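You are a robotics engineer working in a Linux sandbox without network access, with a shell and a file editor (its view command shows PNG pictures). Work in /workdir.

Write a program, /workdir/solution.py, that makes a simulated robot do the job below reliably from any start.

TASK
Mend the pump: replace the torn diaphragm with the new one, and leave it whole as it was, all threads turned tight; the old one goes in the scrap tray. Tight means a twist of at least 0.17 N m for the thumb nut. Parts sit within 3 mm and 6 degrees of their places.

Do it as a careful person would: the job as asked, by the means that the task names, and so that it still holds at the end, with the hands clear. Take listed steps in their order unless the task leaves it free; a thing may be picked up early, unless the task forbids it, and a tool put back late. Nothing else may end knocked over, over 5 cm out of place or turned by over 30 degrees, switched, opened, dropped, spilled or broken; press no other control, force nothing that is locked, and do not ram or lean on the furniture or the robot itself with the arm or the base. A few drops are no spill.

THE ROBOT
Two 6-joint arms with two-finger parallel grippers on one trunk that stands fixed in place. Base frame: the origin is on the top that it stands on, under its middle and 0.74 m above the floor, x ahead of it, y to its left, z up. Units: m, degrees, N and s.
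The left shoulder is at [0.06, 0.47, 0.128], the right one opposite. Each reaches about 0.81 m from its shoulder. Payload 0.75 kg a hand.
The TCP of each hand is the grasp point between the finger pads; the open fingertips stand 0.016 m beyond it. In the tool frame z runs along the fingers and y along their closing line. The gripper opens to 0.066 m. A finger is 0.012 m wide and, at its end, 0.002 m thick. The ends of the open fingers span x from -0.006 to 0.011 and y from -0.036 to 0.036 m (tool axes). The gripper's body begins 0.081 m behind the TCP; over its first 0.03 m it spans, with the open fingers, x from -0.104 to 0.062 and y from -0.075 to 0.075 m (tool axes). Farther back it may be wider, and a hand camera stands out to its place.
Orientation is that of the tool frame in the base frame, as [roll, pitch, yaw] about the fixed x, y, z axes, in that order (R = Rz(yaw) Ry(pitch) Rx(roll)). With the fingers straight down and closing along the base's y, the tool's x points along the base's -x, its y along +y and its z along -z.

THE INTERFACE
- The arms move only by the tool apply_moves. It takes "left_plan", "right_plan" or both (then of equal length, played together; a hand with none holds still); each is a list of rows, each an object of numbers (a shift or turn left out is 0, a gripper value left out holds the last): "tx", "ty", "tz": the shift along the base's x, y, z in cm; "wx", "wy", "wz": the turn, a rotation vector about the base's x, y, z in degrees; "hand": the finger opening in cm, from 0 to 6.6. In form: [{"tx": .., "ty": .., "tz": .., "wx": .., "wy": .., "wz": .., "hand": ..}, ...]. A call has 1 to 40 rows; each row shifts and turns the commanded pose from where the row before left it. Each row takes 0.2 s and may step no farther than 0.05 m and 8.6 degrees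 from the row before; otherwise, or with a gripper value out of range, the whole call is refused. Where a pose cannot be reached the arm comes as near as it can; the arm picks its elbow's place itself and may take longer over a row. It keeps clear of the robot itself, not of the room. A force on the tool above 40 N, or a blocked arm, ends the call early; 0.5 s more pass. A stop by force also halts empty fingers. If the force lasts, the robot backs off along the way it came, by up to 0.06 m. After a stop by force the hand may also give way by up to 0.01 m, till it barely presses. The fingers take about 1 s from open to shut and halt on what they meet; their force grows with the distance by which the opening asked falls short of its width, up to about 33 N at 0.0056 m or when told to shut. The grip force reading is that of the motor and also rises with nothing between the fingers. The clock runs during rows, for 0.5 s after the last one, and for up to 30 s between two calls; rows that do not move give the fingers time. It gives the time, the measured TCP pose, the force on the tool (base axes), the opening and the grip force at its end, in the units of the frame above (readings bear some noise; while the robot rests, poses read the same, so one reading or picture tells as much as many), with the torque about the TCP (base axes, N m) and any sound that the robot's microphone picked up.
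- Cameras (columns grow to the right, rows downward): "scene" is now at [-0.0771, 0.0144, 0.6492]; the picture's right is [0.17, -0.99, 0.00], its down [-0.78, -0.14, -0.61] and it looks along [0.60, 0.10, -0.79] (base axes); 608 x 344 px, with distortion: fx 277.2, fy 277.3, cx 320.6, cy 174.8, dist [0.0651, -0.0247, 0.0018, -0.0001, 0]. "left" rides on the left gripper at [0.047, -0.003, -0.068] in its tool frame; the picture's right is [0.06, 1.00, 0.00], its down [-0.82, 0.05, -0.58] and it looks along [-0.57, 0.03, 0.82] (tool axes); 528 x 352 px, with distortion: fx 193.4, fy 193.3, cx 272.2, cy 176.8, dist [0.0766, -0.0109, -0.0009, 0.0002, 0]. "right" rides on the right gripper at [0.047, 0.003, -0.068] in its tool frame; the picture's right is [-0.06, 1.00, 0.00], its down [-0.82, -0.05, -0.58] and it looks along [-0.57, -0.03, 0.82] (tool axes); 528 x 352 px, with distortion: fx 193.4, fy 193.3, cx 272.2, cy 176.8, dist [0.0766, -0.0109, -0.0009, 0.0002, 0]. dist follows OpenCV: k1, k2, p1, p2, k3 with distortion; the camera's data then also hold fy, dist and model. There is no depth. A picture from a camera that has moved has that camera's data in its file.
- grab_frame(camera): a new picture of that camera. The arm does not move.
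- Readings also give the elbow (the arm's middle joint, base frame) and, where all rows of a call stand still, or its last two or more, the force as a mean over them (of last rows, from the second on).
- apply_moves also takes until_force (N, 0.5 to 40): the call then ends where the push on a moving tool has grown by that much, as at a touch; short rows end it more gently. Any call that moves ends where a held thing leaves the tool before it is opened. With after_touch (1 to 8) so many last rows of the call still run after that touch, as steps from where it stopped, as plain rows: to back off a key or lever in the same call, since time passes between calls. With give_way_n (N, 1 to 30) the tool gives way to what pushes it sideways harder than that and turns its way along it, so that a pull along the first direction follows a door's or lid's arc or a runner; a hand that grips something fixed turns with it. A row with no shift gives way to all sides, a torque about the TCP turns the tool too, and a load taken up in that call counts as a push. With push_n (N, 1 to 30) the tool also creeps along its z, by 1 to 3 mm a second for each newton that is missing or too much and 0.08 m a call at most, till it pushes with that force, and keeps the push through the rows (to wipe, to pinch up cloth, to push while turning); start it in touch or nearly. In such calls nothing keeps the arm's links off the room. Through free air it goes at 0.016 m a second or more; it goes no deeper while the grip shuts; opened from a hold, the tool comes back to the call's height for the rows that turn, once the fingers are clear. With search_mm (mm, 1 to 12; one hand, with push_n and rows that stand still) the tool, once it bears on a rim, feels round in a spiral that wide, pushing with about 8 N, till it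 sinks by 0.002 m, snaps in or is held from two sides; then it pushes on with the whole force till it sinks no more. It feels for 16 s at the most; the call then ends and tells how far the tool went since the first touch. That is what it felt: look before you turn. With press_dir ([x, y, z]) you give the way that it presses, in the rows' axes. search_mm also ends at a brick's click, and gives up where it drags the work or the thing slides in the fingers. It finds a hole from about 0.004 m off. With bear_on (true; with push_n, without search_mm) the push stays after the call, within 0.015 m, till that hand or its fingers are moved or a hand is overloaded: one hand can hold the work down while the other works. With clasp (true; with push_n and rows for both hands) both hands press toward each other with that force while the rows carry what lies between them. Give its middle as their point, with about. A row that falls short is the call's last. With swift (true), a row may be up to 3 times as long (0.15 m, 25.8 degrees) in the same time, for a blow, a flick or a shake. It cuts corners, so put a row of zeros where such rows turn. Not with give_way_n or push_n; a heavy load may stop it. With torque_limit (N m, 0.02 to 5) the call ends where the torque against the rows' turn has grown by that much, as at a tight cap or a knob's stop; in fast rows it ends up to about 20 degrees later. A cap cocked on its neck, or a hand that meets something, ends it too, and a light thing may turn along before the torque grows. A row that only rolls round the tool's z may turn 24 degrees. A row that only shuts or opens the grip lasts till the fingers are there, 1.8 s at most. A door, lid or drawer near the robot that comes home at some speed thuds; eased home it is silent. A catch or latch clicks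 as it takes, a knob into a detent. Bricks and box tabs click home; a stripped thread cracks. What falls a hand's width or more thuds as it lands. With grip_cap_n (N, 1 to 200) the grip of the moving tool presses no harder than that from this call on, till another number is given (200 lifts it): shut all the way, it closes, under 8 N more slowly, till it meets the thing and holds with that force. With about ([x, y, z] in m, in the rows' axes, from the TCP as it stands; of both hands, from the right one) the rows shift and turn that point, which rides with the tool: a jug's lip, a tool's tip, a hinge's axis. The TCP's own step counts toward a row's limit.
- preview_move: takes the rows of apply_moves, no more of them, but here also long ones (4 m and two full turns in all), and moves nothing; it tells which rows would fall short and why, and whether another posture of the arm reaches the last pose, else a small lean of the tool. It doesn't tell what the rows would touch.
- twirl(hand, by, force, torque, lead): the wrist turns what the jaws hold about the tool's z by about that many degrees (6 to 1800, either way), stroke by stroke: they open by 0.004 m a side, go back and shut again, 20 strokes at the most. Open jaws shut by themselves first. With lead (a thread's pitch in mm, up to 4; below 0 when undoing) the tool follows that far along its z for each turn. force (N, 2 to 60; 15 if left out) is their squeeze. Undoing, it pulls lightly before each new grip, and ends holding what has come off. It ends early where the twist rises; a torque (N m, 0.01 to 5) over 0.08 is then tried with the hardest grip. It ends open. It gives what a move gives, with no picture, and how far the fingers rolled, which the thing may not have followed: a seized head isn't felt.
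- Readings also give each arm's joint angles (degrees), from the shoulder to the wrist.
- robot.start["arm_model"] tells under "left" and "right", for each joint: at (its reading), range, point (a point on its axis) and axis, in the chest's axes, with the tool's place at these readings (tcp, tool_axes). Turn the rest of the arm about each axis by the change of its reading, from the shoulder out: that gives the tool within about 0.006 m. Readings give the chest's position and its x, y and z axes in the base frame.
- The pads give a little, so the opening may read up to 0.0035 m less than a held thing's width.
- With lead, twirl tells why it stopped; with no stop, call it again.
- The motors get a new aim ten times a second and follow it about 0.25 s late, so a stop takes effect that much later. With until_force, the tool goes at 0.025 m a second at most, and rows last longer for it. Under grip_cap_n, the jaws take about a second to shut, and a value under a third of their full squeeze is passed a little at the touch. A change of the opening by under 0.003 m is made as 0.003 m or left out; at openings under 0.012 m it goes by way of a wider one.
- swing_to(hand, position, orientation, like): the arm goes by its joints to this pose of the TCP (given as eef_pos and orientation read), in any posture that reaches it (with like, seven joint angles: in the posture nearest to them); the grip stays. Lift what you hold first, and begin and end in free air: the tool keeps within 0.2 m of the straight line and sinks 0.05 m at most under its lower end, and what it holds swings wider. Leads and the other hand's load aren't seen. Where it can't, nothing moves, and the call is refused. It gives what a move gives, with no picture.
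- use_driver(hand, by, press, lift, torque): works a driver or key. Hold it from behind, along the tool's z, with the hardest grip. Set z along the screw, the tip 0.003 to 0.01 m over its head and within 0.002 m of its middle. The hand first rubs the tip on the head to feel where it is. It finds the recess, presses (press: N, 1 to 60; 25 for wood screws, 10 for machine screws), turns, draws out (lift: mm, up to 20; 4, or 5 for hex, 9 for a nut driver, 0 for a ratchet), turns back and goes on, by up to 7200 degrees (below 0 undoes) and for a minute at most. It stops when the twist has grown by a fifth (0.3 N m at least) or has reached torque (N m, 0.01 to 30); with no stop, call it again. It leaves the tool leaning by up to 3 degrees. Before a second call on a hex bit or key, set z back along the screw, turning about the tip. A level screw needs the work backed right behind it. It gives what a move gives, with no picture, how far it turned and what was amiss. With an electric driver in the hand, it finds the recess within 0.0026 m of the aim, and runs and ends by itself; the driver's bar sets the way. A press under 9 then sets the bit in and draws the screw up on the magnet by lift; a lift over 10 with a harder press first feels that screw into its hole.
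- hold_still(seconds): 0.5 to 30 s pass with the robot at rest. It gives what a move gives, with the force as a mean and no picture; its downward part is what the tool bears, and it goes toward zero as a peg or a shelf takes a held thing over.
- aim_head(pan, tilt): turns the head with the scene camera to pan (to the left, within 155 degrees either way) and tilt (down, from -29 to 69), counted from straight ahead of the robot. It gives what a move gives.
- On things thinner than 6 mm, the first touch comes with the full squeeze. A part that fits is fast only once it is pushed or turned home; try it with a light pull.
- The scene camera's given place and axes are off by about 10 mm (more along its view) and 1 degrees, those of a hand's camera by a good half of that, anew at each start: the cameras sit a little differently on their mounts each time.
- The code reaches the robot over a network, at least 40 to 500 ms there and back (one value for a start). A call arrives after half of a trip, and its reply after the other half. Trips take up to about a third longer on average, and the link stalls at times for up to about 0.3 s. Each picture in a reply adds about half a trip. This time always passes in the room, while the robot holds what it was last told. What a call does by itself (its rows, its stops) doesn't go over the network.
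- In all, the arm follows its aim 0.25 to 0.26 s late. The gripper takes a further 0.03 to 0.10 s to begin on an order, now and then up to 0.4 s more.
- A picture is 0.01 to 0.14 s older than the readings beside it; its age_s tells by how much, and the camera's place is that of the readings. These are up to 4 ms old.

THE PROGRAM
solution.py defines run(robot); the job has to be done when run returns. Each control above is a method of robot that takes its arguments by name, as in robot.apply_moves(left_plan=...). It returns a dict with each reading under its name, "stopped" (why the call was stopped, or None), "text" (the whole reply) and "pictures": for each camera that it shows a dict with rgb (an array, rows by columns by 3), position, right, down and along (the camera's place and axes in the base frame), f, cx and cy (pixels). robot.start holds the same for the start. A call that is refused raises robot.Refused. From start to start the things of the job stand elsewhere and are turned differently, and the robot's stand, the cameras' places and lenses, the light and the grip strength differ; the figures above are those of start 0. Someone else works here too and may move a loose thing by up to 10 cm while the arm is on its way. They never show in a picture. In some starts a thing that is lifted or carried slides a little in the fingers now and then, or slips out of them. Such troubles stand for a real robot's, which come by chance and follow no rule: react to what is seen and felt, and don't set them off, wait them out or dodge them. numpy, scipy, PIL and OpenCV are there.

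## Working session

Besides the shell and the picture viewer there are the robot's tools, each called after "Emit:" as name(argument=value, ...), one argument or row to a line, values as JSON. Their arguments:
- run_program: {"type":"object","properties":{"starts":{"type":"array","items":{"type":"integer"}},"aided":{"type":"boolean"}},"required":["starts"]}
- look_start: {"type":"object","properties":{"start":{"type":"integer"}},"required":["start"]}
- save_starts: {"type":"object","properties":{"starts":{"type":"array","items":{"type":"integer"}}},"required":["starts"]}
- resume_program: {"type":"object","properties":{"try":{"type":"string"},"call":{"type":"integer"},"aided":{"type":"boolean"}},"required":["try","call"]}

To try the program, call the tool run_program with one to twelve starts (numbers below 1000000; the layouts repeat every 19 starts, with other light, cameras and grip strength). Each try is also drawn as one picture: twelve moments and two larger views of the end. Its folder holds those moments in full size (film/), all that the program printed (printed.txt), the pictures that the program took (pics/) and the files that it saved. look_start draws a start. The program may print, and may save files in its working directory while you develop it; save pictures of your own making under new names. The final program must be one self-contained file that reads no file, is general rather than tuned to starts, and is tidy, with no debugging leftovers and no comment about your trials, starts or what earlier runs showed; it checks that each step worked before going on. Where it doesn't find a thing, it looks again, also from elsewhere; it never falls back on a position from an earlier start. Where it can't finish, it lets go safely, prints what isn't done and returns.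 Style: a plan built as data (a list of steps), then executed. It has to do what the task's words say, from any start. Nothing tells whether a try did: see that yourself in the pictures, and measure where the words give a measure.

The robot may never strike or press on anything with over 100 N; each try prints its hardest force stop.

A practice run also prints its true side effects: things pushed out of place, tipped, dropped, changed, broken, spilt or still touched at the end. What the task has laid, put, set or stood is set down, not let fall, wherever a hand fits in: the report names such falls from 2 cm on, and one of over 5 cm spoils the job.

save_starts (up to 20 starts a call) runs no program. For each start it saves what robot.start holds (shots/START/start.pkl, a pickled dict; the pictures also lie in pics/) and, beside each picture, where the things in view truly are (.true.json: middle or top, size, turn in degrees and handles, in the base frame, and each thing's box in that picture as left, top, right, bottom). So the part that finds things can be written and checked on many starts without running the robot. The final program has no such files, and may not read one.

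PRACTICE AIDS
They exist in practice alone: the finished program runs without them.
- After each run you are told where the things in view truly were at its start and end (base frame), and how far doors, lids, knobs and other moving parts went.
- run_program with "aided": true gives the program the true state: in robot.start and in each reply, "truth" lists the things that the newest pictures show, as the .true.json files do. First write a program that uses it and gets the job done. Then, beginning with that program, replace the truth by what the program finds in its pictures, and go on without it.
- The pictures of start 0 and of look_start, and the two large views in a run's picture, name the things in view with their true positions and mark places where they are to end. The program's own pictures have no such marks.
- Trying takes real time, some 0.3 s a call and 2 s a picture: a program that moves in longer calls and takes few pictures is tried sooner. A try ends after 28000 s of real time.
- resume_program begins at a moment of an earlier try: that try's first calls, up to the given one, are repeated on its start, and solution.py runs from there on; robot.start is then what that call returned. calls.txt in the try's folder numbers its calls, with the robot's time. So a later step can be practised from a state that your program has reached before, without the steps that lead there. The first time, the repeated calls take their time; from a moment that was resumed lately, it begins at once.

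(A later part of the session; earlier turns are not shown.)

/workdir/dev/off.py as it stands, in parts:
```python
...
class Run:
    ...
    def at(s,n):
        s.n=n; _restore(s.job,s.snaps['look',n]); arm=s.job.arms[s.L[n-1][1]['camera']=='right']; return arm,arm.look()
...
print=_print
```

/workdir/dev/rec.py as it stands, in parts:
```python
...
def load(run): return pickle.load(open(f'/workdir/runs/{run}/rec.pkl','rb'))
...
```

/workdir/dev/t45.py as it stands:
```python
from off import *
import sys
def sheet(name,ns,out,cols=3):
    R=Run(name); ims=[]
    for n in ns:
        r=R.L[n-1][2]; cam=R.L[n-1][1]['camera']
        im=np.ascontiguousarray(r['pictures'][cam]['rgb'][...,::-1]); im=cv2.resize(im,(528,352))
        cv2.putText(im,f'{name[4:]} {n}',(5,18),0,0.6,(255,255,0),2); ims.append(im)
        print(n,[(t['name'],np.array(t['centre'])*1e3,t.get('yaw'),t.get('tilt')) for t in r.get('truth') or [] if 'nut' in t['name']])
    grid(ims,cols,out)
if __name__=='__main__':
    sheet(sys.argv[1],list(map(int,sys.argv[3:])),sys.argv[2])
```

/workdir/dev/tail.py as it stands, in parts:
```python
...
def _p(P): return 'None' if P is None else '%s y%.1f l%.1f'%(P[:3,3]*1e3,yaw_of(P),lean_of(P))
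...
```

```bash
cd /workdir/dev && for f in res*.py drop*.py; do [ -f $f ] && { echo "== $f"; cat $f; }; done 2>/dev/null | head -150; awk '$1>=585 && $1<=665' ../runs/047_start414/trace.txt | grep -v "search 0\.[0-6]" | cut -c1-200
```

```text
== res.py

def _resume(robot,run,n,kind='look'):
    d=f'/workdir/runs/{run}/'; start,L=_pickle.load(open(d+'rec.pkl','rb')); snaps,free=_pickle.load(open(d+'snaps.pkl','rb'))
    robot._r.start=robot.start=start; job=Job(robot); job.free=free; _restore(job,snaps[kind,n]); _LOG.append(L[n-1]); return job
def _tr(tag,*names): print(tag,*[(n,_truth(n)) for n in names])
 588     settle [ 0.  -0.1 -0.5  0.3  0.  -0.3]
 588 > shut_on left first nut
 590    STOPPED apply_moves stopped in row 11 (left hand): the torque grew by the amount asked; the commanded pose is now the measured one
 590     roll -69 Mz -0.11 F[1.8 5.3 4.7] gap 0.0225 False
 592 > check_seat first nut
 593       fit#85 q0.73 [ 0.   0.   0.1 -0.   0.  -0. ]
 593       fit#86 q0.95 [-0.1  0.1 -1.7 -0.  -0.3 -0. ]
 593     seated first nut True [-18.5 -18.5 138.8]
 594 STEP put the second nut on and run it down
 594 > run_down second nut
 594 > fit second nut
 594 > fetch second nut left
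 594 > take_up second nut left
 594 > sight left second nut
 594     route left [array([265., 367., 109.])]
 596       search 0.97 [317.4 333.    0. ] y0.0 l0.0 0.17 [365.4 247.5   0. ] y0.0 l0.0
 596       fit#87 q0.86 [ 1.7 -3.3 -0.1 -0.  -0.  -0. ]
 596     track second nut [319.  329.7  -0. ] y0.0 l0.0 [1.0]
 596     route left [array([315., 338.,  64.])]
 599       fit#88 q0.00 [0. 0. 0. 0. 0. 0.]
 599     track second nut None None
 599       search 1.00 [290.5 376.2   0. ] y0.0 l0.0 0.15 [379.  245.7   0. ] y0.0 l0.0
 599       fit#89 q0.51 [-0.2  0.3 -0.4  0.  -0.   0. ]
 599     track second nut None None
 599 !! put the second nut on and run it down: the second nut does not lie as it did
 599 > recover
 601 > run_down second nut
 601 > fit second nut
 601 > fetch second nut left
 601 > take_up second nut left
 601 > sight left second nut
 601     route left [array([266., 367., 109.])]
 603       search 1.00 [287.5 374.7   0. ] y0.0 l0.0 0.10 [359.5 242.7   0. ] y0.0 l0.0
 603       fit#90 q0.67 [ 0.8  0.8 -0.1 -0.  -0.   0. ]
 603     track second nut [288.3 375.5  -0. ] y0.0 l0.0 [0.0]
 603     route left [array([283., 383.,  64.])]
 606       fit#91 q0.50 [ 0.1 -0.   0.1 -0.   0.   0. ]
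 606     track second nut None None
 606       search 1.01 [289.8 375.5   0. ] y0.0 l0.0 0.12 [376.8 246.5   0. ] y0.0 l0.0
 606       fit#92 q0.61 [ 2.3 -0.8 -0.5 -0.  -0.   0. ]
 606     track second nut [291.9 374.7  -0.2] y0.0 l0.0 [0.0]
 607     settle [ 0.9  0.6 -0.5 -0.   0.   0. ]
 616     lower [0.1 0.6 0.2 0.1 0.1 0.2] F[ 0.7 -0.3  1.3]
 616     settle [0.1 0.6 0.2 0.1 0.1 0.2]
 617       fit#93 q0.52 [ 0.2  0.  -0.1  0.   0.   0. ]
 617     track second nut None None
 617       search 1.01 [293.4 374.7   0. ] y0.0 l0.0 0.19 [377.4 248.7   0. ] y0.0 l0.0
 617       fit#94 q0.50 [-0.7 -0.4 -0.9 -0.   0.  -0. ]
 617     track second nut None None
 617 !! put the second nut on and run it down: the second nut does not lie between the fingers
 617 > recover
 619 > run_down second nut
 619 > fit second nut
 619 > fetch second nut left
 619 > take_up second nut left
 619 > sight left second nut
 619     route left [array([237., 411., 109.])]
 621       search 1.01 [290.4 377.7   0. ] y0.0 l0.0 0.16 [378.9 247.2   0. ] y0.0 l0.0
 621       lie 4 [285.7 384.8  12. ] y-60.0 l90.0
 621       fit#95 q0.77 [ 0.7 -1.1  0.8 -8.3 -1.2 -0. ]
 621     track second nut [285.1 383.5  11.5] y-53.3 l89.0 [0.0]
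 621     route left [array([238., 411., 140.]), array([291., 380.,  71.])]
 625       search 1.01 [291.1 376.    0. ] y0.0 l0.0 0.11 [304.6 359.5   0. ] y0.0 l0.0
 625       lie 4 [284.9 381.4  12. ] y-45.0 l90.0
 625       fit#96 q0.88 [ 0.5  1.2 -1.5  6.1  0.7 -0. ]
 625     track second nut [284.7 383.3  11.5] y130.0 l90.7 [0.8]
 626     settle [-0.4  0.4  0.3  0.1  0.2  0.1]
 638     lower [ 0.4 -0.2  0.5  0.  -0.1  0.1] F[-0.9  0.3  1.7]
 638     settle [ 0.4 -0.2  0.5  0.  -0.1  0.1]
 639       search 0.91 [269.7 398.3   0. ] y0.0 l0.0 0.74 [284.7 383.3   0. ] y0.0 l0.0
 639       lie 1 [280.9 387.1   0. ] y0.0 l0.0
 639       fit#97 q0.45 [-9.5  8.4 -2.9 -1.7 -5.4  0.2]
 639     track second nut None None
 639       lie 1 [288.7 378.5   0. ] y0.0 l0.0
 639       fit#98 q0.42 [ 2.3 -2.7  0.1  2.4  3.5 -0. ]
 639     track second nut None None
 639       lie 1 [294.6 370.5   0. ] y0.0 l0.0
 639       fit#99 q0.38 [-2.4  4.1 -0.   5.6  3.2  0. ]
 639     track second nut None None
 639 !! put the second nut on and run it down: the second nut does not lie between the fingers
 639 > recover
 641 > run_down second nut
 641 > fit second nut
 641 > fetch second nut left
 641 > take_up second nut left
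 641 > sight left second nut
 641     route left [array([291., 380., 220.]), array([230., 419., 109.])]
 644       search 1.01 [290.7 375.8   0. ] y0.0 l0.0 0.14 [377.7 248.3   0. ] y0.0 l0.0
 644       lie 1 [286.  384.5  12. ] y-60.0 l90.0
 644       fit#100 q0.74 [-0.  -1.5 -0.3 -6.8 -0.  -0. ]
 644     track second nut [284.5 384.   12. ] y125.5 l90.0 [0.0]
 644     route left [array([291., 380.,  71.])]
 647       search 1.01 [290.5 376.5   0. ] y0.0 l0.0 0.13 [304. 360.   0.] y0.0 l0.0
 647       lie 2 [286.6 383.6  12. ] y-60.0 l90.0
 647       fit#101 q0.87 [ 0.3 -1.5 -0.4 -8.3  0.3 -0. ]
 647     track second nut [285.1 383.1  11.7] y126.9 l90.3 [0.74]
 650     settle [ 0.2 -0.1 -0.4  0.1  0.   0.2]
 662     lower [ 0.4 -0.1  0.8 -0.  -0.1 -0. ] F[1.1 0.2 1.2]
 662     settle [ 0.4 -0.1  0.8 -0.  -0.1 -0. ]
 663       search 0.92 [271.6 396.6   0. ] y0.0 l0.0 0.66 [286.6 381.6   0. ] y0.0 l0.0
 663       lie 3 [282.8 385.4  17. ] y180.0 l180.0
 663       fit#102 q0.48 [-10.9 -13.9  -7.1  -2.7   0.3   0. ]
 663     track second nut None None
 663       lie 3 [284.3 387.1  12. ] y-60.0 l90.0
 663       fit#103 q0.83 [-0.1 -1.2  5.  -8.3  0.9  0. ]
 663     track second nut [285.8 382.2  12.1] y126.7 l90.8 [0.0]
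 663 > shut_on left second nut
```

```bash
cd /workdir/dev && cat > t46.py <<'EOF'
from off import *
R=Run('047_start231')
for i in range(236,252):
    k,kw,r=R.L[i]
    if isinstance(r,str): print(i+1,k,'REFUSED',r, kw.get('left_plan',[None])[0]); continue
    if k=='grab_frame': continue
    print(i+1,k,len(kw.get('left_plan',[])),np.array(r['left_eef_pos'])*1e3,r['left_orientation'],r['left_joint angles'],r['stopped'])
    if k=='swing_to': print('     ',kw)
    if i+1 in (243,244,245,246): print(r['text'][:900])
print(R.start['arm_model']['left']['range'])
R=Run('047_start225'); R.at(124); print(R.job.leaflet is not None and _p(R.job.leaflet))
print([(i+1,t['centre'],t['yaw']) for i,(k,kw,r) in enumerate(R.L) if k=='grab_frame' for t in r.get('truth') or [] if 'leaf' in t['name']][:3])
EOF
python t46.py;  python t45.py 047_start414 m414.png 596 599 603 606 617 621
```

```text
237 aim_head 0 [290.4 469.2 339.7] [-179.5, 0.4, 178.9] [-0.3, -20.7, 0.0, 89.2, 0.6, 111.0, -1.3] None
239 apply_moves 38 [-98.4 417.7 111.2] [-179.1, 0.2, -31.0] [160.8, -33.0, 0.0, 142.7, 0.7, 70.9, -50.5] None
241 apply_moves 9 [-94.3 423.9 109.7] [-178.9, -0.5, -13.7] [162.5, -34.0, 0.0, 143.6, 0.7, 71.5, -31.5] None
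243 apply_moves 40 [-93.9 424.  109.4] [-178.9, -0.5, -13.7] [162.5, -34.0, 0.0, 143.6, 0.7, 71.5, -31.5] None
time_s: 455.6
left_eef_pos: [-0.0939, 0.424, 0.1094]
left_orientation: [-178.9, -0.5, -13.7]
left_force: [-2.7, -1.0, 0.8]
left_torque: [0.03, -0.02, 0.03]
left_finger_gap: 0.0421
left_gripper_force: 0.0
left_joint angles: [162.5, -34.0, 0.0, 143.6, 0.7, 71.5, -31.5]
left_elbow: [0.1731, 0.5061, 0.4099]
left hand out of reach, approached as far as the arm can: row 1 (row 1: the arm would meet the robot's body; short by 0.005 m and 1.0 degrees)
right_eef_pos: [0.2976, -0.47, 0.3395]
right_orientation: [179.8, 1.1, -179.9]
right_force: [1.8, -0.2, 0.0]
right_torque: [-0.01, -0.05, -0.02]
right_finger_gap: 0.066
right_gripper_force: 0.0
right_joint angles: [-0.2, -19.9, 0.0, 88.6, 0.3, 110.1, -0.3]
right_elbow: [0.0141, -0.4702, 0.4301]
left joints allow a turn about the tool's z of: [0.0, -20.0]
chest position: [0.0001, 0.0, 0.1281]
chest axes: [[1.0, 0.0, 0.0], [0.0, 1.0, 0.0], [0.0, 0.0,
244 apply_moves 40 [-93.6 424.1 109.4] [-178.8, -0.5, -13.7] [162.4, -34.0, 0.0, 143.7, 0.7, 71.5, -31.5] None
time_s: 456.3
left_eef_pos: [-0.0936, 0.4241, 0.1094]
left_orientation: [-178.8, -0.5, -13.7]
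left_force: [-3.3, -0.9, -0.4]
left_torque: [-0.05, 0.0, 0.01]
left_finger_gap: 0.0421
left_gripper_force: 0.0
left_joint angles: [162.4, -34.0, 0.0, 143.7, 0.7, 71.5, -31.5]
left_elbow: [0.1731, 0.5061, 0.4099]
left hand out of reach, approached as far as the arm can: row 1 (row 1: the arm would meet the robot's body; short by 0.014 m and 6.0 degrees)
right_eef_pos: [0.2975, -0.47, 0.3395]
right_orientation: [179.8, 1.2, -179.9]
right_force: [1.1, -0.2, -0.2]
right_torque: [-0.03, -0.03, -0.01]
right_finger_gap: 0.066
right_gripper_force: 0.0
right_joint angles: [-0.2, -19.9, 0.0, 88.6, 0.3, 110.1, -0.3]
right_elbow: [0.0141, -0.4702, 0.4301]
left joints allow a turn about the tool's z of: [0.0, -20.0]
chest position: [0.0001, 0.0, 0.1281]
chest axes: [[1.0, 0.0, 0.0], [0.0, 1.0, 0.0], [0.0, 0.
245 apply_moves 1 [-93.5 424.2 109.3] [-178.8, -0.5, -13.7] [162.4, -34.0, 0.0, 143.7, 0.7, 71.5, -31.5] None
time_s: 457.1
left_eef_pos: [-0.0935, 0.4242, 0.1093]
left_orientation: [-178.8, -0.5, -13.7]
left_force: [-1.8, -0.1, -1.1]
left_mean force: [-2.72, -0.45, 0.33]
left_torque: [-0.04, 0.0, -0.03]
left_finger_gap: 0.0421
left_gripper_force: 0.1
left_joint angles: [162.4, -34.0, 0.0, 143.7, 0.7, 71.5, -31.5]
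left_elbow: [0.1731, 0.5061, 0.4099]
right_eef_pos: [0.2975, -0.47, 0.3396]
right_orientation: [179.8, 1.2, -179.9]
right_force: [0.6, 0.4, -0.2]
right_mean force: [0.95, 0.55, -0.1]
right_torque: [0.0, -0.06, 0.02]
right_finger_gap: 0.066
right_gripper_force: 0.1
right_joint angles: [-0.2, -19.9, 0.0, 88.6, 0.3, 110.1, -0.3]
right_elbow: [0.0141, -0.4702, 0.4301]
left joints allow a turn about the tool's z of: [0.0, -20.0]
chest position: [0.0001, 0.0, 0.1281]
chest axes: [[1.0, 0.0, 0.0], [0.0, 1.0, 0.0], [0.0, 0.0, 1.0]]
head pan, tilt: [0.0, 62.0]
246 swing_to 0 [239.3 476.3 136.4] [179.5, -1.3, -135.3] [-2.7, -31.4, 0.0, 136.6, 0.6, 76.1, 41.9] None
      {'hand': 'left', 'position': [0.2422246045217496, 0.47722068869762346, 0.13992218954800717], 'like': [-3.01782300796058, -31.22212013803436, 0.0, 135.89131370117644, 0.7227295606838985, 76.33109366521356, 41.895540680100325], 'orientation': [179.85158156555883, -1.1593721610595762, -134.86317513207055]}
time_s: 461.1
left_eef_pos: [0.2393, 0.4763, 0.1364]
left_orientation: [179.5, -1.3, -135.3]
left_force: [-1.6, -0.4, -1.6]
left_torque: [-0.02, -0.08, 0.01]
left_finger_gap: 0.0421
left_gripper_force: 0.1
left_joint angles: [-2.7, -31.4, 0.0, 136.6, 0.6, 76.1, 41.9]
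left_elbow: [-0.045, 0.4651, 0.4149]
right_eef_pos: [0.2974, -0.4701, 0.3397]
right_orientation: [179.8, 1.2, -179.9]
right_force: [0.8, -0.2, -0.2]
right_torque: [-0.01, -0.03, 0.0]
right_finger_gap: 0.066
right_gripper_force: 0.0
right_joint angles: [-0.2, -19.9, 0.0, 88.6, 0.3, 110.2, -0.3]
right_elbow: [0.0141, -0.4702, 0.4301]
chest position: [0.0001, 0.0, 0.1281]
chest axes: [[1.0, 0.0, 0.0], [0.0, 1.0, 0.0], [0.0, 0.0, 1.0]]
head pan, tilt: [0.0, 62.0]
247 apply_moves REFUSED row 1 steps farther than a row can; nothing moved {'tx': -37.714514671115616, 'ty': 3.576837683619072, 'tz': 2.7225683254311766, 'wx': 0.9332071749111279, 'wy': -1.7962838712937663, 'wz': -121.58306255184554}
248 swing_to 0 [-130.   512.6  163.5] [178.0, 0.7, 102.8] [-167.7, -28.9, 0.0, 129.7, 0.3, 81.2, 115.1] None
      {'hand': 'left', 'position': [-0.13492054218940658, 0.5129890655338142, 0.16714787280231894], 'like': [-168.08068624019188, -28.61883652554871, 0.0, 128.8350466023019, 0.5548344159301736, 80.95577300081968, 115.33707631269839], 'orientation': [178.71360262597761, 0.056403247645147266, 103.55462966642745]}
249 apply_moves REFUSED row 1 steps farther than a row can; nothing moved {'tx': 38.48224172206542, 'ty': -14.034102051619968, 'tz': 2.670597318659687, 'wx': -0.38825038745045737, 'wy': 2.7842943819253736, 'wz': -121.86637353020906}
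250 swing_to 0 [246.4 374.7 190.1] [-179.9, 2.9, -18.0] [26.7, -26.2, 0.0, 122.7, 0.4, 86.3, -171.3] None
      {'hand': 'left', 'position': [0.2499018750312476, 0.3726480450176145, 0.1938538459889158], 'like': [-333.0882278448963, -26.078393599476023, 0.0, 121.88193970000326, 0.26244498532075783, 86.0953608113852, 188.53564437471942], 'orientation': [-179.97149419070112, 1.9563085826733297, -18.308126344052177]}
251 apply_moves REFUSED row 1 steps farther than a row can; nothing moved {'tx': -35.877665930050426, 'ty': 24.755510892606438, 'tz': 2.604073801034659, 'wx': -0.8238245822216597, 'wy': -3.337800226784593, 'wz': -120.83557057192391}
252 swing_to 0 [-105.7  617.9  215.4] [-176.6, 0.7, -139.4] [-138.4, -23.7, 0.0, 115.9, 0.2, 91.2, -97.9] None
      {'hand': 'left', 'position': [-0.10887478426925662, 0.6202031539436789, 0.2198945839992624], 'like': [-138.70202626847833, -23.391483918063134, 0.0, 114.87246419263111, 0.34943676768116705, 91.19187552635921, -97.87838337994648], 'orientation': [-177.40454105344185, 0.7510010205239468, -139.1120447970931]}
[[-175.0, 175.0], [-104.0, 70.0], [0.0, 0.0], [2.0, 178.0], [-175.0, 175.0], [-105.0, 126.0], [-175.0, 175.0]]
596 [('thumb nut', array([117.,  34., 147.]), -32.0, 0), ('thumb nut', array([311., 333.,   9.]), -30.0, 0)]
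599 [('thumb nut', array([117.,  34., 147.]), -32.0, 0), ('thumb nut', array([281., 380.,  11.]), 39.0, 90)]
603 [('thumb nut', array([117.,  34., 147.]), -32.0, 0), ('thumb nut', array([281., 380.,  11.]), 39.0, 90)]
606 [('thumb nut', array([117.,  34., 147.]), -32.0, 0), ('thumb nut', array([281., 380.,  11.]), 39.0, 90)]
617 [('thumb nut', array([117.,  34., 147.]), -32.0, 0), ('thumb nut', array([281., 380.,  11.]), 39.0, 90)]
621 [('thumb nut', array([117.,  34., 147.]), -32.0, 0), ('thumb nut', array([281., 380.,  11.]), 39.0, 90)]Traceback (most recent call last):
  File "/workdir/dev/t46.py", line 11, in <module>
    R=Run('047_start225'); R.at(124); print(R.job.leaflet is not None and _p(R.job.leaflet))
                                                                          ^^
NameError: name '_p' is not defined. Did you mean: 'np'?
```

View /workdir/pics/m414.png

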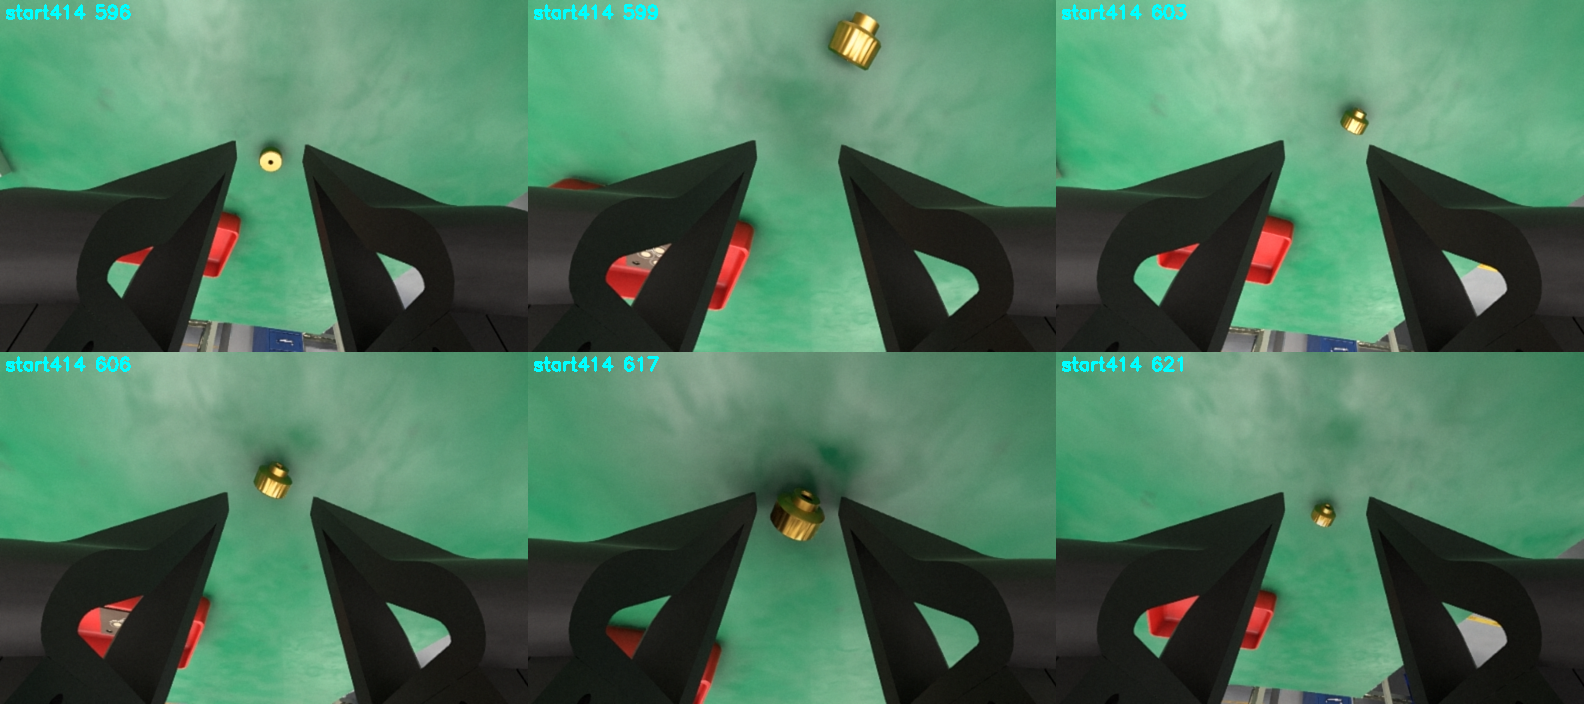

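```bash
cd /workdir/dev && cat x1.py | head -80; echo ======; cat exp.py | head -40; echo =====; ls ../runs | awk -F_ '{print $1}' | uniq -c | tr '\n' ' '; du -sh ../runs; df -h /workdir | tail -1; grep -l "slipped" ../runs/*/printed.txt | wc -l; grep -h "slipped" ../runs/0[34]*/printed.txt | sed 's/\[[0-9]*\] //' | sort | uniq -c
```

```text
def _resume(robot,run,n,kind='look'):
    d=f'/workdir/runs/{run}/'; start,L=_pickle.load(open(d+'rec.pkl','rb')); snaps,free=_pickle.load(open(d+'snaps.pkl','rb'))
    robot._r.start=robot.start=start; job=Job(robot); job.free=free; _restore(job,snaps[kind,n]); _LOG.append(L[n-1]); return job
def _tr(tag,*names): print(tag,*[(n,_truth(n)) for n in names])
def _drop(job,thing,by):
    arm=job.holder(thing); arm.move(shifted(arm.pose,np.array(by))); arm.load=None; thing.place(arm.pose@arm.grip,astray=True); arm.fingers(0.066)
    job.robot.hold_still(seconds=1); job.robot.grab_frame(camera='scene'); arm.look()
def _run(robot):
    job=_resume(robot,'032_start104',268); arm=job.fitter; t=job.torn; rng=np.random.default_rng(1)
    for k in range(10):
        a=rng.uniform(0,6.28); d=rng.uniform(0.004,0.06)
        _drop(job,t,(d*np.cos(a),d*np.sin(a),d*0.3)); _tr('dropped %.0f'%(d*1e3),'torn diaphragm')
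        if not carry_out(job,Step('back',job.fetch,[t,arm]),troubled=True): break
        job.travel(arm,job.pump@frame(UP*0.169)@job.seating(t,arm.grip)@frame(-t.home)@inv(arm.grip))
ATTEMPTS=2
======
from arm import *
import pickle
from ba1 import build,D0
np.set_printoptions(precision=2,suppress=True,linewidth=200)
D=dict(D0,a=.0745,b=.0545,zc=.036,c=.024,zb=.074,zh=.1087,e=.0295,zt=.1545); FULL=build(D)
def truth(r,name): return [t for t in r['truth'] if t['name']==name]
def show(a,tag,T=None):
    r=a.reply; h=a.hand; P=a.pose
    extra=[l for l in r['text'].split('\n') if not l.startswith(('stops so','left','right','chest','head pan','time_s'))]
    print(tag,'t',r['time_s'],'p',P[:3,3]*1e3,'' if T is None else a.miss(T),'F',a.force,'M',a.torque,'gap',a.gap,r[h+'_gripper_force'],r['stopped'] or '',extra or '')
def setup(robot):
    st=robot.start; t=truth(st,'valve head')[0]; c=np.array(t['centre'])*[1,1,0]
    h='left' if c[1]>0 else 'right'; sg=1 if h=='left' else -1
    a=Arm(robot,h); a.rebase(); C=Calib(a,[c[0],c[1],np.radians(t['yaw'])]); sh=np.array([.06,sg*.47,0]); az=np.degrees(np.arctan2(*(c-sh)[1::-1]))
    for k,(yaw,back,z) in enumerate(((0,.03,.24),(60,.03,.2),(-40,.04,.2),(0,.05,.19))):
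        y=az+yaw*sg; d=np.array([np.cos(np.radians(y)),np.sin(np.radians(y)),0])
        T=frame(c-d*back+[0,0,z],down(y)); a.move(T,still=2); pic=a.shot('cal')
        if k==0: print('fingers',C.see_fingers(pic))
        print('pump',C.see_pump(pic,FULL)[1],a.miss(T),np.degrees(a.dq),a.dc[:3]*1e3)
    return a,C,az
def save(a,C): pickle.dump(dict(log=a.log,trace=a.trace,start=a.robot.start,x=C.x,p0=C.p0,hand=a.hand,s=a.s,P=a.P,qc=a.qc,way=a.way,views=C.views,fing=C.fing),open('log.pkl','wb'))
def restore(robot,path):
    d=pickle.load(open(path,'rb')); cur=robot.start
    class R: start=d['start']
    a=Arm(R,d['hand']); a.robot=robot; C=Calib(a,d['p0']); C.x=d['x']; C.views=d['views']; C.fing=d['fing']; C.solve(); a.read(cur)
    if len(d['s'])==12: a.s=d['s']; a.P=d['P']; a.qc=d['qc']; a.way=d['way']
    return a,C
def tr(a,name,shot=None):
    if shot is not None: a.shot(shot)
    print('    ',name,[(t['centre'],t['yaw'],t['tilt']) for t in truth(a.log[-1],name)])
def hand_yaw(a): return np.degrees(np.arctan2(-a.pose[1,0],-a.pose[0,0]))
def go(a,T,tag='',settle=False,**kw):
    a.move(T,still=2,**kw)
    if settle: a.settle(T)
    if tag: show(a,tag,T)
def raw(a,rows,**kw):
    r=a.robot.apply_moves(**{a.hand+'_plan':rows},**kw); a.read(r); return r
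def roll_rows(a,deg,step=23.5):
    z=a.chain.fk(a.qc)[:3,2]; n=int(np.ceil(abs(deg)/step)); w=z*deg/n
    return [dict(wx=w[0],wy=w[1],wz=w[2]) for _ in range(n)]
=====
      1 002       1 003       1 004       3 005       5 006       1 007       1 008       1 009       1 010       1 011       1 012       1 013       1 014       1 015       1 016       1 017       1 018       1 019       1 020       1 021       1 022       1 023       1 024      12 025       7 026       1 027       1 028       2 029       6 030      12 031      12 032       1 033       1 034       1 035       1 036       1 037       1 038      12 039      12 040      11 041      12 042      11 043      11 044      12 045       2 046      12 047 9.1G	../runs
/dev/vda        252G   12G   71G  14% /
34
      4 fit the new diaphragm: the new diaphragm slipped out of the fingers
      2 lay the head aside: the head slipped out of the fingers
      1 part the head from the torn diaphragm: the head slipped out of the fingers
      2 put the first nut on and run it down: the first nut slipped out of the fingers
      3 put the head back: the head slipped out of the fingers
      3 put the second nut on and run it down: the second nut slipped out of the fingers
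     12 put the torn diaphragm in the scrap tray: the torn diaphragm slipped out of the fingers
     18 take the first nut off: the first nut slipped out of the fingers
      8 take the second nut off: the second nut slipped out of the fingers
```

```bash
cd /workdir/dev && cat > t47.py <<'EOF'
import pickle,glob,numpy as np,re,collections
C=collections.Counter(); mins=[]
for p in sorted(glob.glob('/workdir/runs/04*/rec.pkl')):
    start,L=pickle.load(open(p,'rb')); m=9; b=0
    for i,(k,kw,r) in enumerate(L):
        if isinstance(r,str) or k!='apply_moves': continue
        for l in r['text'].split('\n'):
            if 'out of reach' in l: print(p.split('/')[-2],i+1,l[:200])
        for s,y in (('left',.47),('right',-.47)):
            if s+'_plan' in kw:
                m=min(m,np.hypot(r[s+'_eef_pos'][0]-.06,r[s+'_eef_pos'][1]-y)); b=max(b,abs(r[s+'_joint angles'][0]))
    mins.append((round(m,3),b,p.split('/')[-2]))
print(sorted(mins)[:12]); print(sorted(mins,key=lambda x:-x[1])[:8])
EOF
python t47.py
```

```text
047_start231 241 left hand out of reach, approached as far as the arm can: row 6 (row 6: the arm would meet the robot's body; short by 0.002 m and 5.0 degrees)
047_start231 243 left hand out of reach, approached as far as the arm can: row 1 (row 1: the arm would meet the robot's body; short by 0.005 m and 1.0 degrees)
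047_start231 244 left hand out of reach, approached as far as the arm can: row 1 (row 1: the arm would meet the robot's body; short by 0.014 m and 6.0 degrees)
[(np.float64(0.151), 85.7, '040_start128'), (np.float64(0.151), 94.2, '041_start128'), (np.float64(0.157), 93.0, '043_start223'), (np.float64(0.16), 162.5, '047_start231'), (np.float64(0.164), 91.3, '041_start138'), (np.float64(0.169), 91.9, '043_start214'), (np.float64(0.171), 93.0, '040_start127'), (np.float64(0.172), 88.6, '047_start412'), (np.float64(0.173), 86.3, '043_start222'), (np.float64(0.173), 93.2, '047_start413'), (np.float64(0.175), 85.7, '047_start414'), (np.float64(0.175), 91.9, '046_start404')]
[(np.float64(0.16), 162.5, '047_start231'), (np.float64(0.221), 158.7, '044_start232'), (np.float64(0.221), 150.6, '044_start308'), (np.float64(0.221), 137.7, '044_start251'), (np.float64(0.231), 128.2, '041_start118'), (np.float64(0.189), 123.8, '047_start225'), (np.float64(0.233), 116.8, '044_start289'), (np.float64(0.218), 108.0, '043_start212')]
```

```bash
cd /workdir && ls && wc -l src/*.py && cat build.sh && cat dev/tail.py
```

```text
__pycache__
build.sh
dev
mont.py
pics
runs
shots
solution.py
src
src_v1
start0
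  123 src/a_geometry.py
  125 src/b_search.py
  170 src/c_edges.py
  192 src/d_parts.py
  378 src/e_arm.py
  112 src/f_room.py
  726 src/g_job.py
   52 src/h_plan.py
 1878 total
#!/bin/bash
# build.sh [final]  -> solution.py
cd /workdir; cat src/[a-h]_*.py > dev/pump.py
if [ "$1" = final ]; then cp dev/pump.py solution.py; else cat dev/pump.py dev/tail.py $1 > solution.py; fi
python -m py_compile solution.py

# ---- development only
import pickle as _pickle, time as _time, functools as _ft, os as _os
np.set_printoptions(precision=1, suppress=True, linewidth=220)
_T={}; _LOG=[]; _OUT=[]; _FITS=[]
_MM=np.r_[[1e3]*3,[57.3]*3]
def _say(*a): _OUT.append('%4d '%len(_LOG)+' '.join(str(x) for x in a))
class _Rec:
    def __init__(s,robot): s._r=robot; s.start=robot.start; s.Refused=robot.Refused
    def __getattr__(s,name):
        def call(**kw):
            t=_time.time()
            try: r=getattr(s._r,name)(**kw); _T[name]=_T.get(name,0)+_time.time()-t
            except s.Refused as e:
                _LOG.append((name,kw,str(e))); raise
            _LOG.append((name,kw,r))
            if r.get('stopped'): _say('   STOPPED',name,r['stopped'])
            extra=[l for l in r['text'].split('\n') if 'sound' in l.lower() or 'heard' in l.lower()]
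            if extra: _say('   SOUND',extra)
            return r
        return call
def _wrap(cls,name,after=None,before=None):
    f=getattr(cls,name) if cls else globals()[name]
    @_ft.wraps(f)
    def g(*a,**k):
        if before: before(*a,**k)
        r=f(*a,**k)
        if after: after(r,*a,**k)
        return r
    setattr(cls,name,g) if cls else globals().__setitem__(name,g)
def _nm(x): return getattr(x,'name',None) or getattr(x,'side',None) or ''
def _p(P): return 'None' if P is None else '%s y%.1f l%.1f'%(P[:3,3]*1e3,yaw_of(P),lean_of(P))
def _F(arm):
    r=_LOG[-1][2]; return 'F%s'%np.array(r[arm.side+'_force'])
def _truth(name):
    for n,k,r in _LOG[::-1]:
        if n=='grab_frame': return [(t['centre'],t['yaw'],t['tilt']) for t in r.get('truth') or [] if t['name']==name]
for _n in 'take_up take_off fetch lay_down scrap fit undo run_down tighten sight measure_pump survey recover set_down check_seat shut_on see_tray'.split():
    _wrap(Job,_n,before=lambda s,*a,_n=_n,**k:_say('>',_n,*[_nm(x) for x in a if _nm(x)]))
_wrap(Job,'find',before=lambda s,t:t.astray and _say('> find',t.name,_p(t.pose)))
def _m(r,view,shape,guess,spread,*a,**k):
    _say('      fit#%d q%.2f'%(len(_FITS),r.quality),untwist(inv(guess)@r.pose)*_MM); _FITS.append((view,shape,r,a[0] if a else ()) if _os.environ.get('REPLAY') else None)
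_wrap(None,'measure',_m)
_wrap(None,'search',lambda r,*a,**k:_say('      search',*['%.2f %s'%(s,_p(P)) for s,P in r[:2]]))
_wrap(None,'covered',lambda r,v,c,*a:_say('    covered',c,'%.3f'%r))
_wrap(None,'likeliest_lie',lambda r,v,p:_say('      lie',len(v),_p(r)))
_wrap(None,'best_route',lambda r,arm,*a:_say('    route',arm.side,r and [(arm.chain.pose(q)[:3,3]*1e3).round() for q in r]))
_wrap(Arm,'settle',lambda r,a,P,*x:_say('    settle',apart(a.pose,P)*_MM))
_wrap(Arm,'lower',lambda r,a,P:_say('    lower',apart(a.pose,P)*_MM,_F(a)))
_wrap(Arm,'roll',lambda r,a,by,**k:_say('    roll %.0f'%a.rolled,'Mz',_LOG[-1][2][a.side+'_torque'][2],_F(a),'gap',a.gap,r) if a.gap<0.03 else None)
_wrap(Arm,'see_grip',lambda r,a,v:_say('    grip',untwist(a.grip@DOWNWARD)*_MM,'gap',a.gap,'square',a.holds_square,'world',_p(a.pose@a.grip)))
_wrap(Job,'track',lambda r,s,a,t,v,**k:_say('    track',t.name,r and _p(t.pose),r and [round(float(t.kind.mark(v,r.pose@upright((0,0,0),k))),2) for k in t.kind.alike]))
_wrap(Job,'see_seated',lambda r,s,t,v:_say('    seated',t.name,r,None if t.seat is None else t.seat*1e3))
_wrap(Job,'measure_pump',lambda r,s:_say('    pump',_p(s.pump),np.degrees(s.fitter.calibration.state[:6]),s.fitter.calibration.state[6:12]*_MM))
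_wrap(Job,'measure_tray',lambda r,s,*a:_say('    tray moved %.1f'%(r*1e3),_p(s.tray)))
import copy as _copy
_SNAPS={}; _JOB=[]; _AK=('command','way','grip','grip_seen','finger_quality')
def _snap(job):
    return _copy.deepcopy(dict(arms=[dict(cal={k:getattr(a.calibration,k) for k in ('state','spread','anchors','nominal_mount')},fr=vars(a.friction),load=a.load and a.load.name,
        **{k:getattr(a,k) for k in _AK+('joints','gap')},resting=a in job.resting) for a in job.arms],
        things=[{k:v for k,v in vars(t).items() if k not in ('kind','views')} for t in job.things],fitter=job.fitter and job.fitter.side,**{k:getattr(job,k) for k in ('pump','tray','leaflet')}))
def _restore(job,s,live=False):
    s=_copy.deepcopy(s)
    for t,d in zip(job.things,s['things']): vars(t).update(d); t.views=[]
    job.resting.clear()
    for a,d in zip(job.arms,s['arms']):
        vars(a.calibration).update(d['cal']); vars(a.friction).update(d['fr']); a.load=next((t for t in job.things if t.name==d['load']),None)
        for k in _AK+(() if live else ('joints','gap')): setattr(a,k,d.get(k))
        if d['resting']: job.resting.add(a)
    job.fitter=next((a for a in job.arms if a.side==s['fitter']),None)
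    for k in ('pump','tray','leaflet'): setattr(job,k,s[k])
_wrap(Job,'__init__',lambda r,s,*a:_JOB.append(s))
_wrap(Arm,'look',lambda r,a:_SNAPS.__setitem__(('look',len(_LOG)),_snap(_JOB[-1])))
_wrap(None,'carry_out',before=lambda job,step,**k:(_say('STEP',step.words),_SNAPS.__setitem__(('step',len(_LOG)),_snap(job))))
_print=print
def print(*a,**k): _say('!!',*a); _print('[%d]'%len(_LOG),*a,**k)
_run=run
def run(robot):
    t=_time.time()
    try: _run(_Rec(robot))
    finally:
        if not _os.environ.get('REPLAY'):
            open('trace.txt','w').write('\n'.join(_OUT)+'\n'); _pickle.dump((robot.start,_LOG),open('rec.pkl','wb')); _pickle.dump((_SNAPS,_JOB[-1].free),open('snaps.pkl','wb'))
        _print('calls',len(_LOG),'real %.0f s'%(_time.time()-t),{k:round(v) for k,v in _T.items()},'cpu %.0f'%_time.process_time())
```

```bash
cd /workdir && cat src/a_geometry.py src/b_search.py
```

```text
"""Mend the pump: nuts off, head off, torn diaphragm to the tray, new one on, head on, nuts tight.

Things are found by colour patterns and measured by fitting edge models to the hand's pictures.
The same pictures calibrate each arm, so that a part can be put over the studs within a millimetre.
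"""
from collections import namedtuple
from functools import cached_property
from itertools import groupby, islice, product

import cv2
import numpy as np
from scipy.sparse.csgraph import dijkstra
from scipy.spatial.transform import Rotation

AXES = np.eye(3)
UP = AXES[2]
DOWNWARD = np.diag([-1.0, 1, -1, 1])


class Setback(Exception):
    """A step did not work this time."""


class NoWay(Setback):
    """An arm cannot get to a pose without touching something."""


# ---------------------------------------------------------------- geometry

def frame(place=(0, 0, 0), axes=AXES):
    pose = np.eye(4)
    pose[:3, 3], pose[:3, :3] = place, axes
    return pose


def turn(vector):
    return cv2.Rodrigues(np.asarray(vector, float))[0]


def upright(place, yaw=0.0):
    return frame(place, turn(UP * np.radians(yaw)))


def pitched(angle):
    return frame(axes=turn(AXES[1] * np.radians(angle)))


def rotvec(axes):
    return Rotation.from_matrix(axes).as_rotvec()


def inv(pose):
    return frame(-pose[:3, :3].T @ pose[:3, 3], pose[:3, :3].T)


def twist(step):
    return frame(step[:3], turn(step[3:6]))


def untwist(pose):
    return np.r_[pose[:3, 3], rotvec(pose[:3, :3])]


def carry(pose, points):
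    return points @ pose[:3, :3].T + pose[:3, 3]


def shifted(pose, by):
    return frame(pose[:3, 3] + by, pose[:3, :3])


def apart(a, b):
    """Shift and turn from pose b to pose a, in the base's axes."""
    return np.r_[a[:3, 3] - b[:3, 3], rotvec(a[:3, :3] @ b[:3, :3].T)]


def distance(a, b):
    """One figure for how far two poses are apart: the shift, with the turn counted at an arm of 3 cm."""
    return np.linalg.norm(apart(a, b) * np.repeat([1, 0.03], 3))


def between(a, b, share):
    step = apart(b, a) * share
    return frame(a[:3, 3] + step[:3], turn(step[3:]) @ a[:3, :3])


def yaw_of(pose):
    return np.degrees(np.arctan2(pose[1, 0], pose[0, 0]))


def lean_of(pose):
    return np.degrees(np.arccos(np.clip(pose[2, 2], -1, 1)))


def wrap(angle, period=360):
    return (angle + period / 2) % period - period / 2


def span(a, b):
    """Level distance between two poses."""
    return np.linalg.norm(a[:2, 3] - b[:2, 3])


def fingers_down(place, yaw):
    """Tool pose with the fingers straight down and the camera looking along yaw."""
    return upright(place, yaw) @ DOWNWARD


def ramp(value, low, high):
    return np.clip((value - low) / (high - low), 0, 1)


def circle(radius, count, at=(0, 0)):
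    angles = np.arange(count) * 2 * np.pi / count
    return np.c_[np.cos(angles), np.sin(angles)] * radius + at


def border(half_x, half_y, count):
    shares = (np.arange(count) + 0.5) / count * 2 - 1
    return np.array([point for u in shares for s in (-1, 1)
                     for point in ((u * half_x, s * half_y), (s * half_x, u * half_y))])


# ---------------------------------------------------------------- pictures and colour search

class View:
    """A picture with its lens, its camera's place and a mask of what hides the scene."""

    def __init__(self, picture, place=None):
        self.picture = picture
        self.height, self.width = picture["rgb"].shape[:2]
        self.image = cv2.GaussianBlur(picture["rgb"].astype(np.float32), (0, 0), 0.6)
        self.mask = np.zeros((self.height, self.width), np.uint8)
        if place is None:
            axes = np.array([picture[k] for k in ("right", "down", "along")], float).T
            place = frame(picture["position"], Rotation.from_matrix(axes).as_matrix())
        self.place = place

    def project(self, points):
        """Pixels of points given in the camera's frame."""
        lens = self.picture
        depth = np.maximum(points[..., 2], 1e-3)
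        x, y = np.clip(points[..., 0] / depth, -1.9, 1.9), np.clip(points[..., 1] / depth, -1.5, 1.5)
        k1, k2, p1, p2, k3 = map(float, lens["dist"])
        r2 = x * x + y * y
        gain = 1 + r2 * (k1 + r2 * (k2 + r2 * k3))
        return np.stack([lens["f"] * (x * gain + 2 * p1 * x * y + p2 * (r2 + 2 * x * x)) + lens["cx"],
                         lens["fy"] * (y * gain + p1 * (r2 + 2 * y * y) + 2 * p2 * x * y) + lens["cy"]], -1)

    def hide(self, shape, pose):
        """Mask a shape that stands at a pose in the camera's frame."""
        for centre, half, rounding in shape.solids():
            corners = centre + (half + rounding + 0.002) * np.array(list(product((-1, 1), repeat=3)))
            cv2.fillConvexPoly(self.mask, cv2.convexHull(self.project(carry(pose, corners)).astype(np.int32)), 1)

    def pixels(self, points):
        return self.project(carry(inv(self.place), points)).astype(np.float32)

    @cached_property
    def colours(self):
        """How much each pixel looks like each colour; 'shade' is log brightness against the bench."""
        logs = np.log(self.image + 8)
        red, blue, shade = logs[..., 0] - logs[..., 1], logs[..., 2] - logs[..., 1], logs.mean(2)
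        green = ramp(-red, 0.1, 0.24) * ramp(-blue, -0.02, 0.08) * ramp(shade, 3.5, 3.9)
        bench = green > 0.9
        shade = shade - (np.median(shade[bench]) if bench.mean() > 0.02 else 4.7)
        yellow = (np.median(blue[bench]) if bench.mean() > 0.02 else -0.2) - blue
        grey = ramp(np.abs(red + 0.03), 0.24, 0.14) * ramp(np.abs(blue), 0.24, 0.14)
        bright = (1 - green) * ramp(shade, 0.3, 0.6)
        brass = (ramp(red - blue, 0.1, 0.4) * ramp(-blue, 0.08, 0.3) * ramp(red, -0.15, -0.03)
                 * ramp(red, 0.8, 0.55) * ramp(shade, -1.0, -0.5))
        glare = ramp(self.image[..., :2].min(2), 215, 245) * ramp(-blue, 0, 0.02)
        maps = dict(green=green, shade=shade,
                    white=grey * ramp(shade, 0.1, 0.6),
                    dark=(1 - green) * ramp(shade, 0.15, -0.25),
                    red=ramp(red, 0.25, 0.5) * ramp(blue, -0.45, -0.25),
                    blue=ramp(blue, 0.15, 0.4),
                    metal=np.maximum(brass, bright),
                    yellow=np.max([ramp(yellow, 0.12, 0.35), bright * ramp(red - blue, 0.05, 0.15), glare], 0))
        maps["ground"] = np.maximum(green, maps["red"])
        return {name: layer.astype(np.float32) for name, layer in maps.items()}


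def top_view(views, colour, points):
    """The mean of a colour at a grid of points over the views that show them, and how many do."""
    total, count = 0, 0
    for view in views:
        pixels = view.pixels(points)
        shown = cv2.remap((view.mask == 0).astype(np.float32), pixels, None, cv2.INTER_NEAREST)
        total = total + shown * cv2.remap(view.colours[colour], pixels, None, cv2.INTER_LINEAR,
                                          borderMode=cv2.BORDER_REPLICATE)
        count = count + shown
    return total / np.maximum(count, 1), count


def level_grid(centre, cells, step, height):
    axis = np.arange(-cells, cells + 1) * step
    x, y = np.meshgrid(axis + centre[0], axis + centre[1])
    return np.stack([x, y, np.full_like(x, height)], -1).astype(np.float32)


# A cue holds where a colour's mean at some points, less its mean at others, rises from low to high.
Cue = namedtuple("Cue", "colour more less low high")


def at(height, *groups):
    points = np.vstack(groups)
    return np.c_[points, np.full(len(points), height)]


def search(views, cues, centre, radius, step, yaws, base=0.0, count=3):
    """The best (score, pose) pairs of an upright thing whose foot is at the height base."""
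    inner = int(radius / step)
    margin = 1 + int(max(np.hypot(*points[:, :2].T).max() for cue in cues
                         for points in (cue.more, cue.less) if points is not None) / step + 0.5)
    size, layers = 2 * inner + 1, {}

    def mean(colour, points, yaw):
        """Over the points that show; where under half of them do, it fades to zero."""
        if points is None:
            return 0
        total = np.zeros((2, size, size), np.float32)
        offsets = np.rint(carry(upright((0, 0, 0), yaw), points)[:, :2] / step).astype(int) + margin
        for (i, j), height in zip(offsets, points[:, 2]):
            if (colour, height) not in layers:
                layer, shown = top_view(views, colour, level_grid(centre, inner + margin, step, base + height))
                layers[colour, height] = np.array([layer, shown > 0], np.float32)
            total += layers[colour, height][:, j:j + size, i:i + size]
        return total[0] / np.maximum(total[1], len(points) / 2)

    best, best_yaw = np.zeros((size, size), np.float32), np.zeros((size, size))
    for yaw in yaws:
        score = 1
        for cue in cues:
            value = mean(cue.colour, cue.more, yaw) - mean(cue.colour, cue.less, yaw)
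            score = score * (0.01 + ramp(value, cue.low, cue.high))
        score = cv2.GaussianBlur(score, (0, 0), 0.6)
        best_yaw[score > best] = yaw
        best = np.maximum(best, score)
    found = []
    for _ in range(count):
        j, i = np.unravel_index(best.argmax(), best.shape)
        place = (centre[0] + (i - inner) * step, centre[1] + (j - inner) * step, base)
        found.append((float(best[j, i]) ** (1 / len(cues)), upright(place, best_yaw[j, i])))
        cv2.circle(best, (int(i), int(j)), margin, 0, -1)
    return found
```

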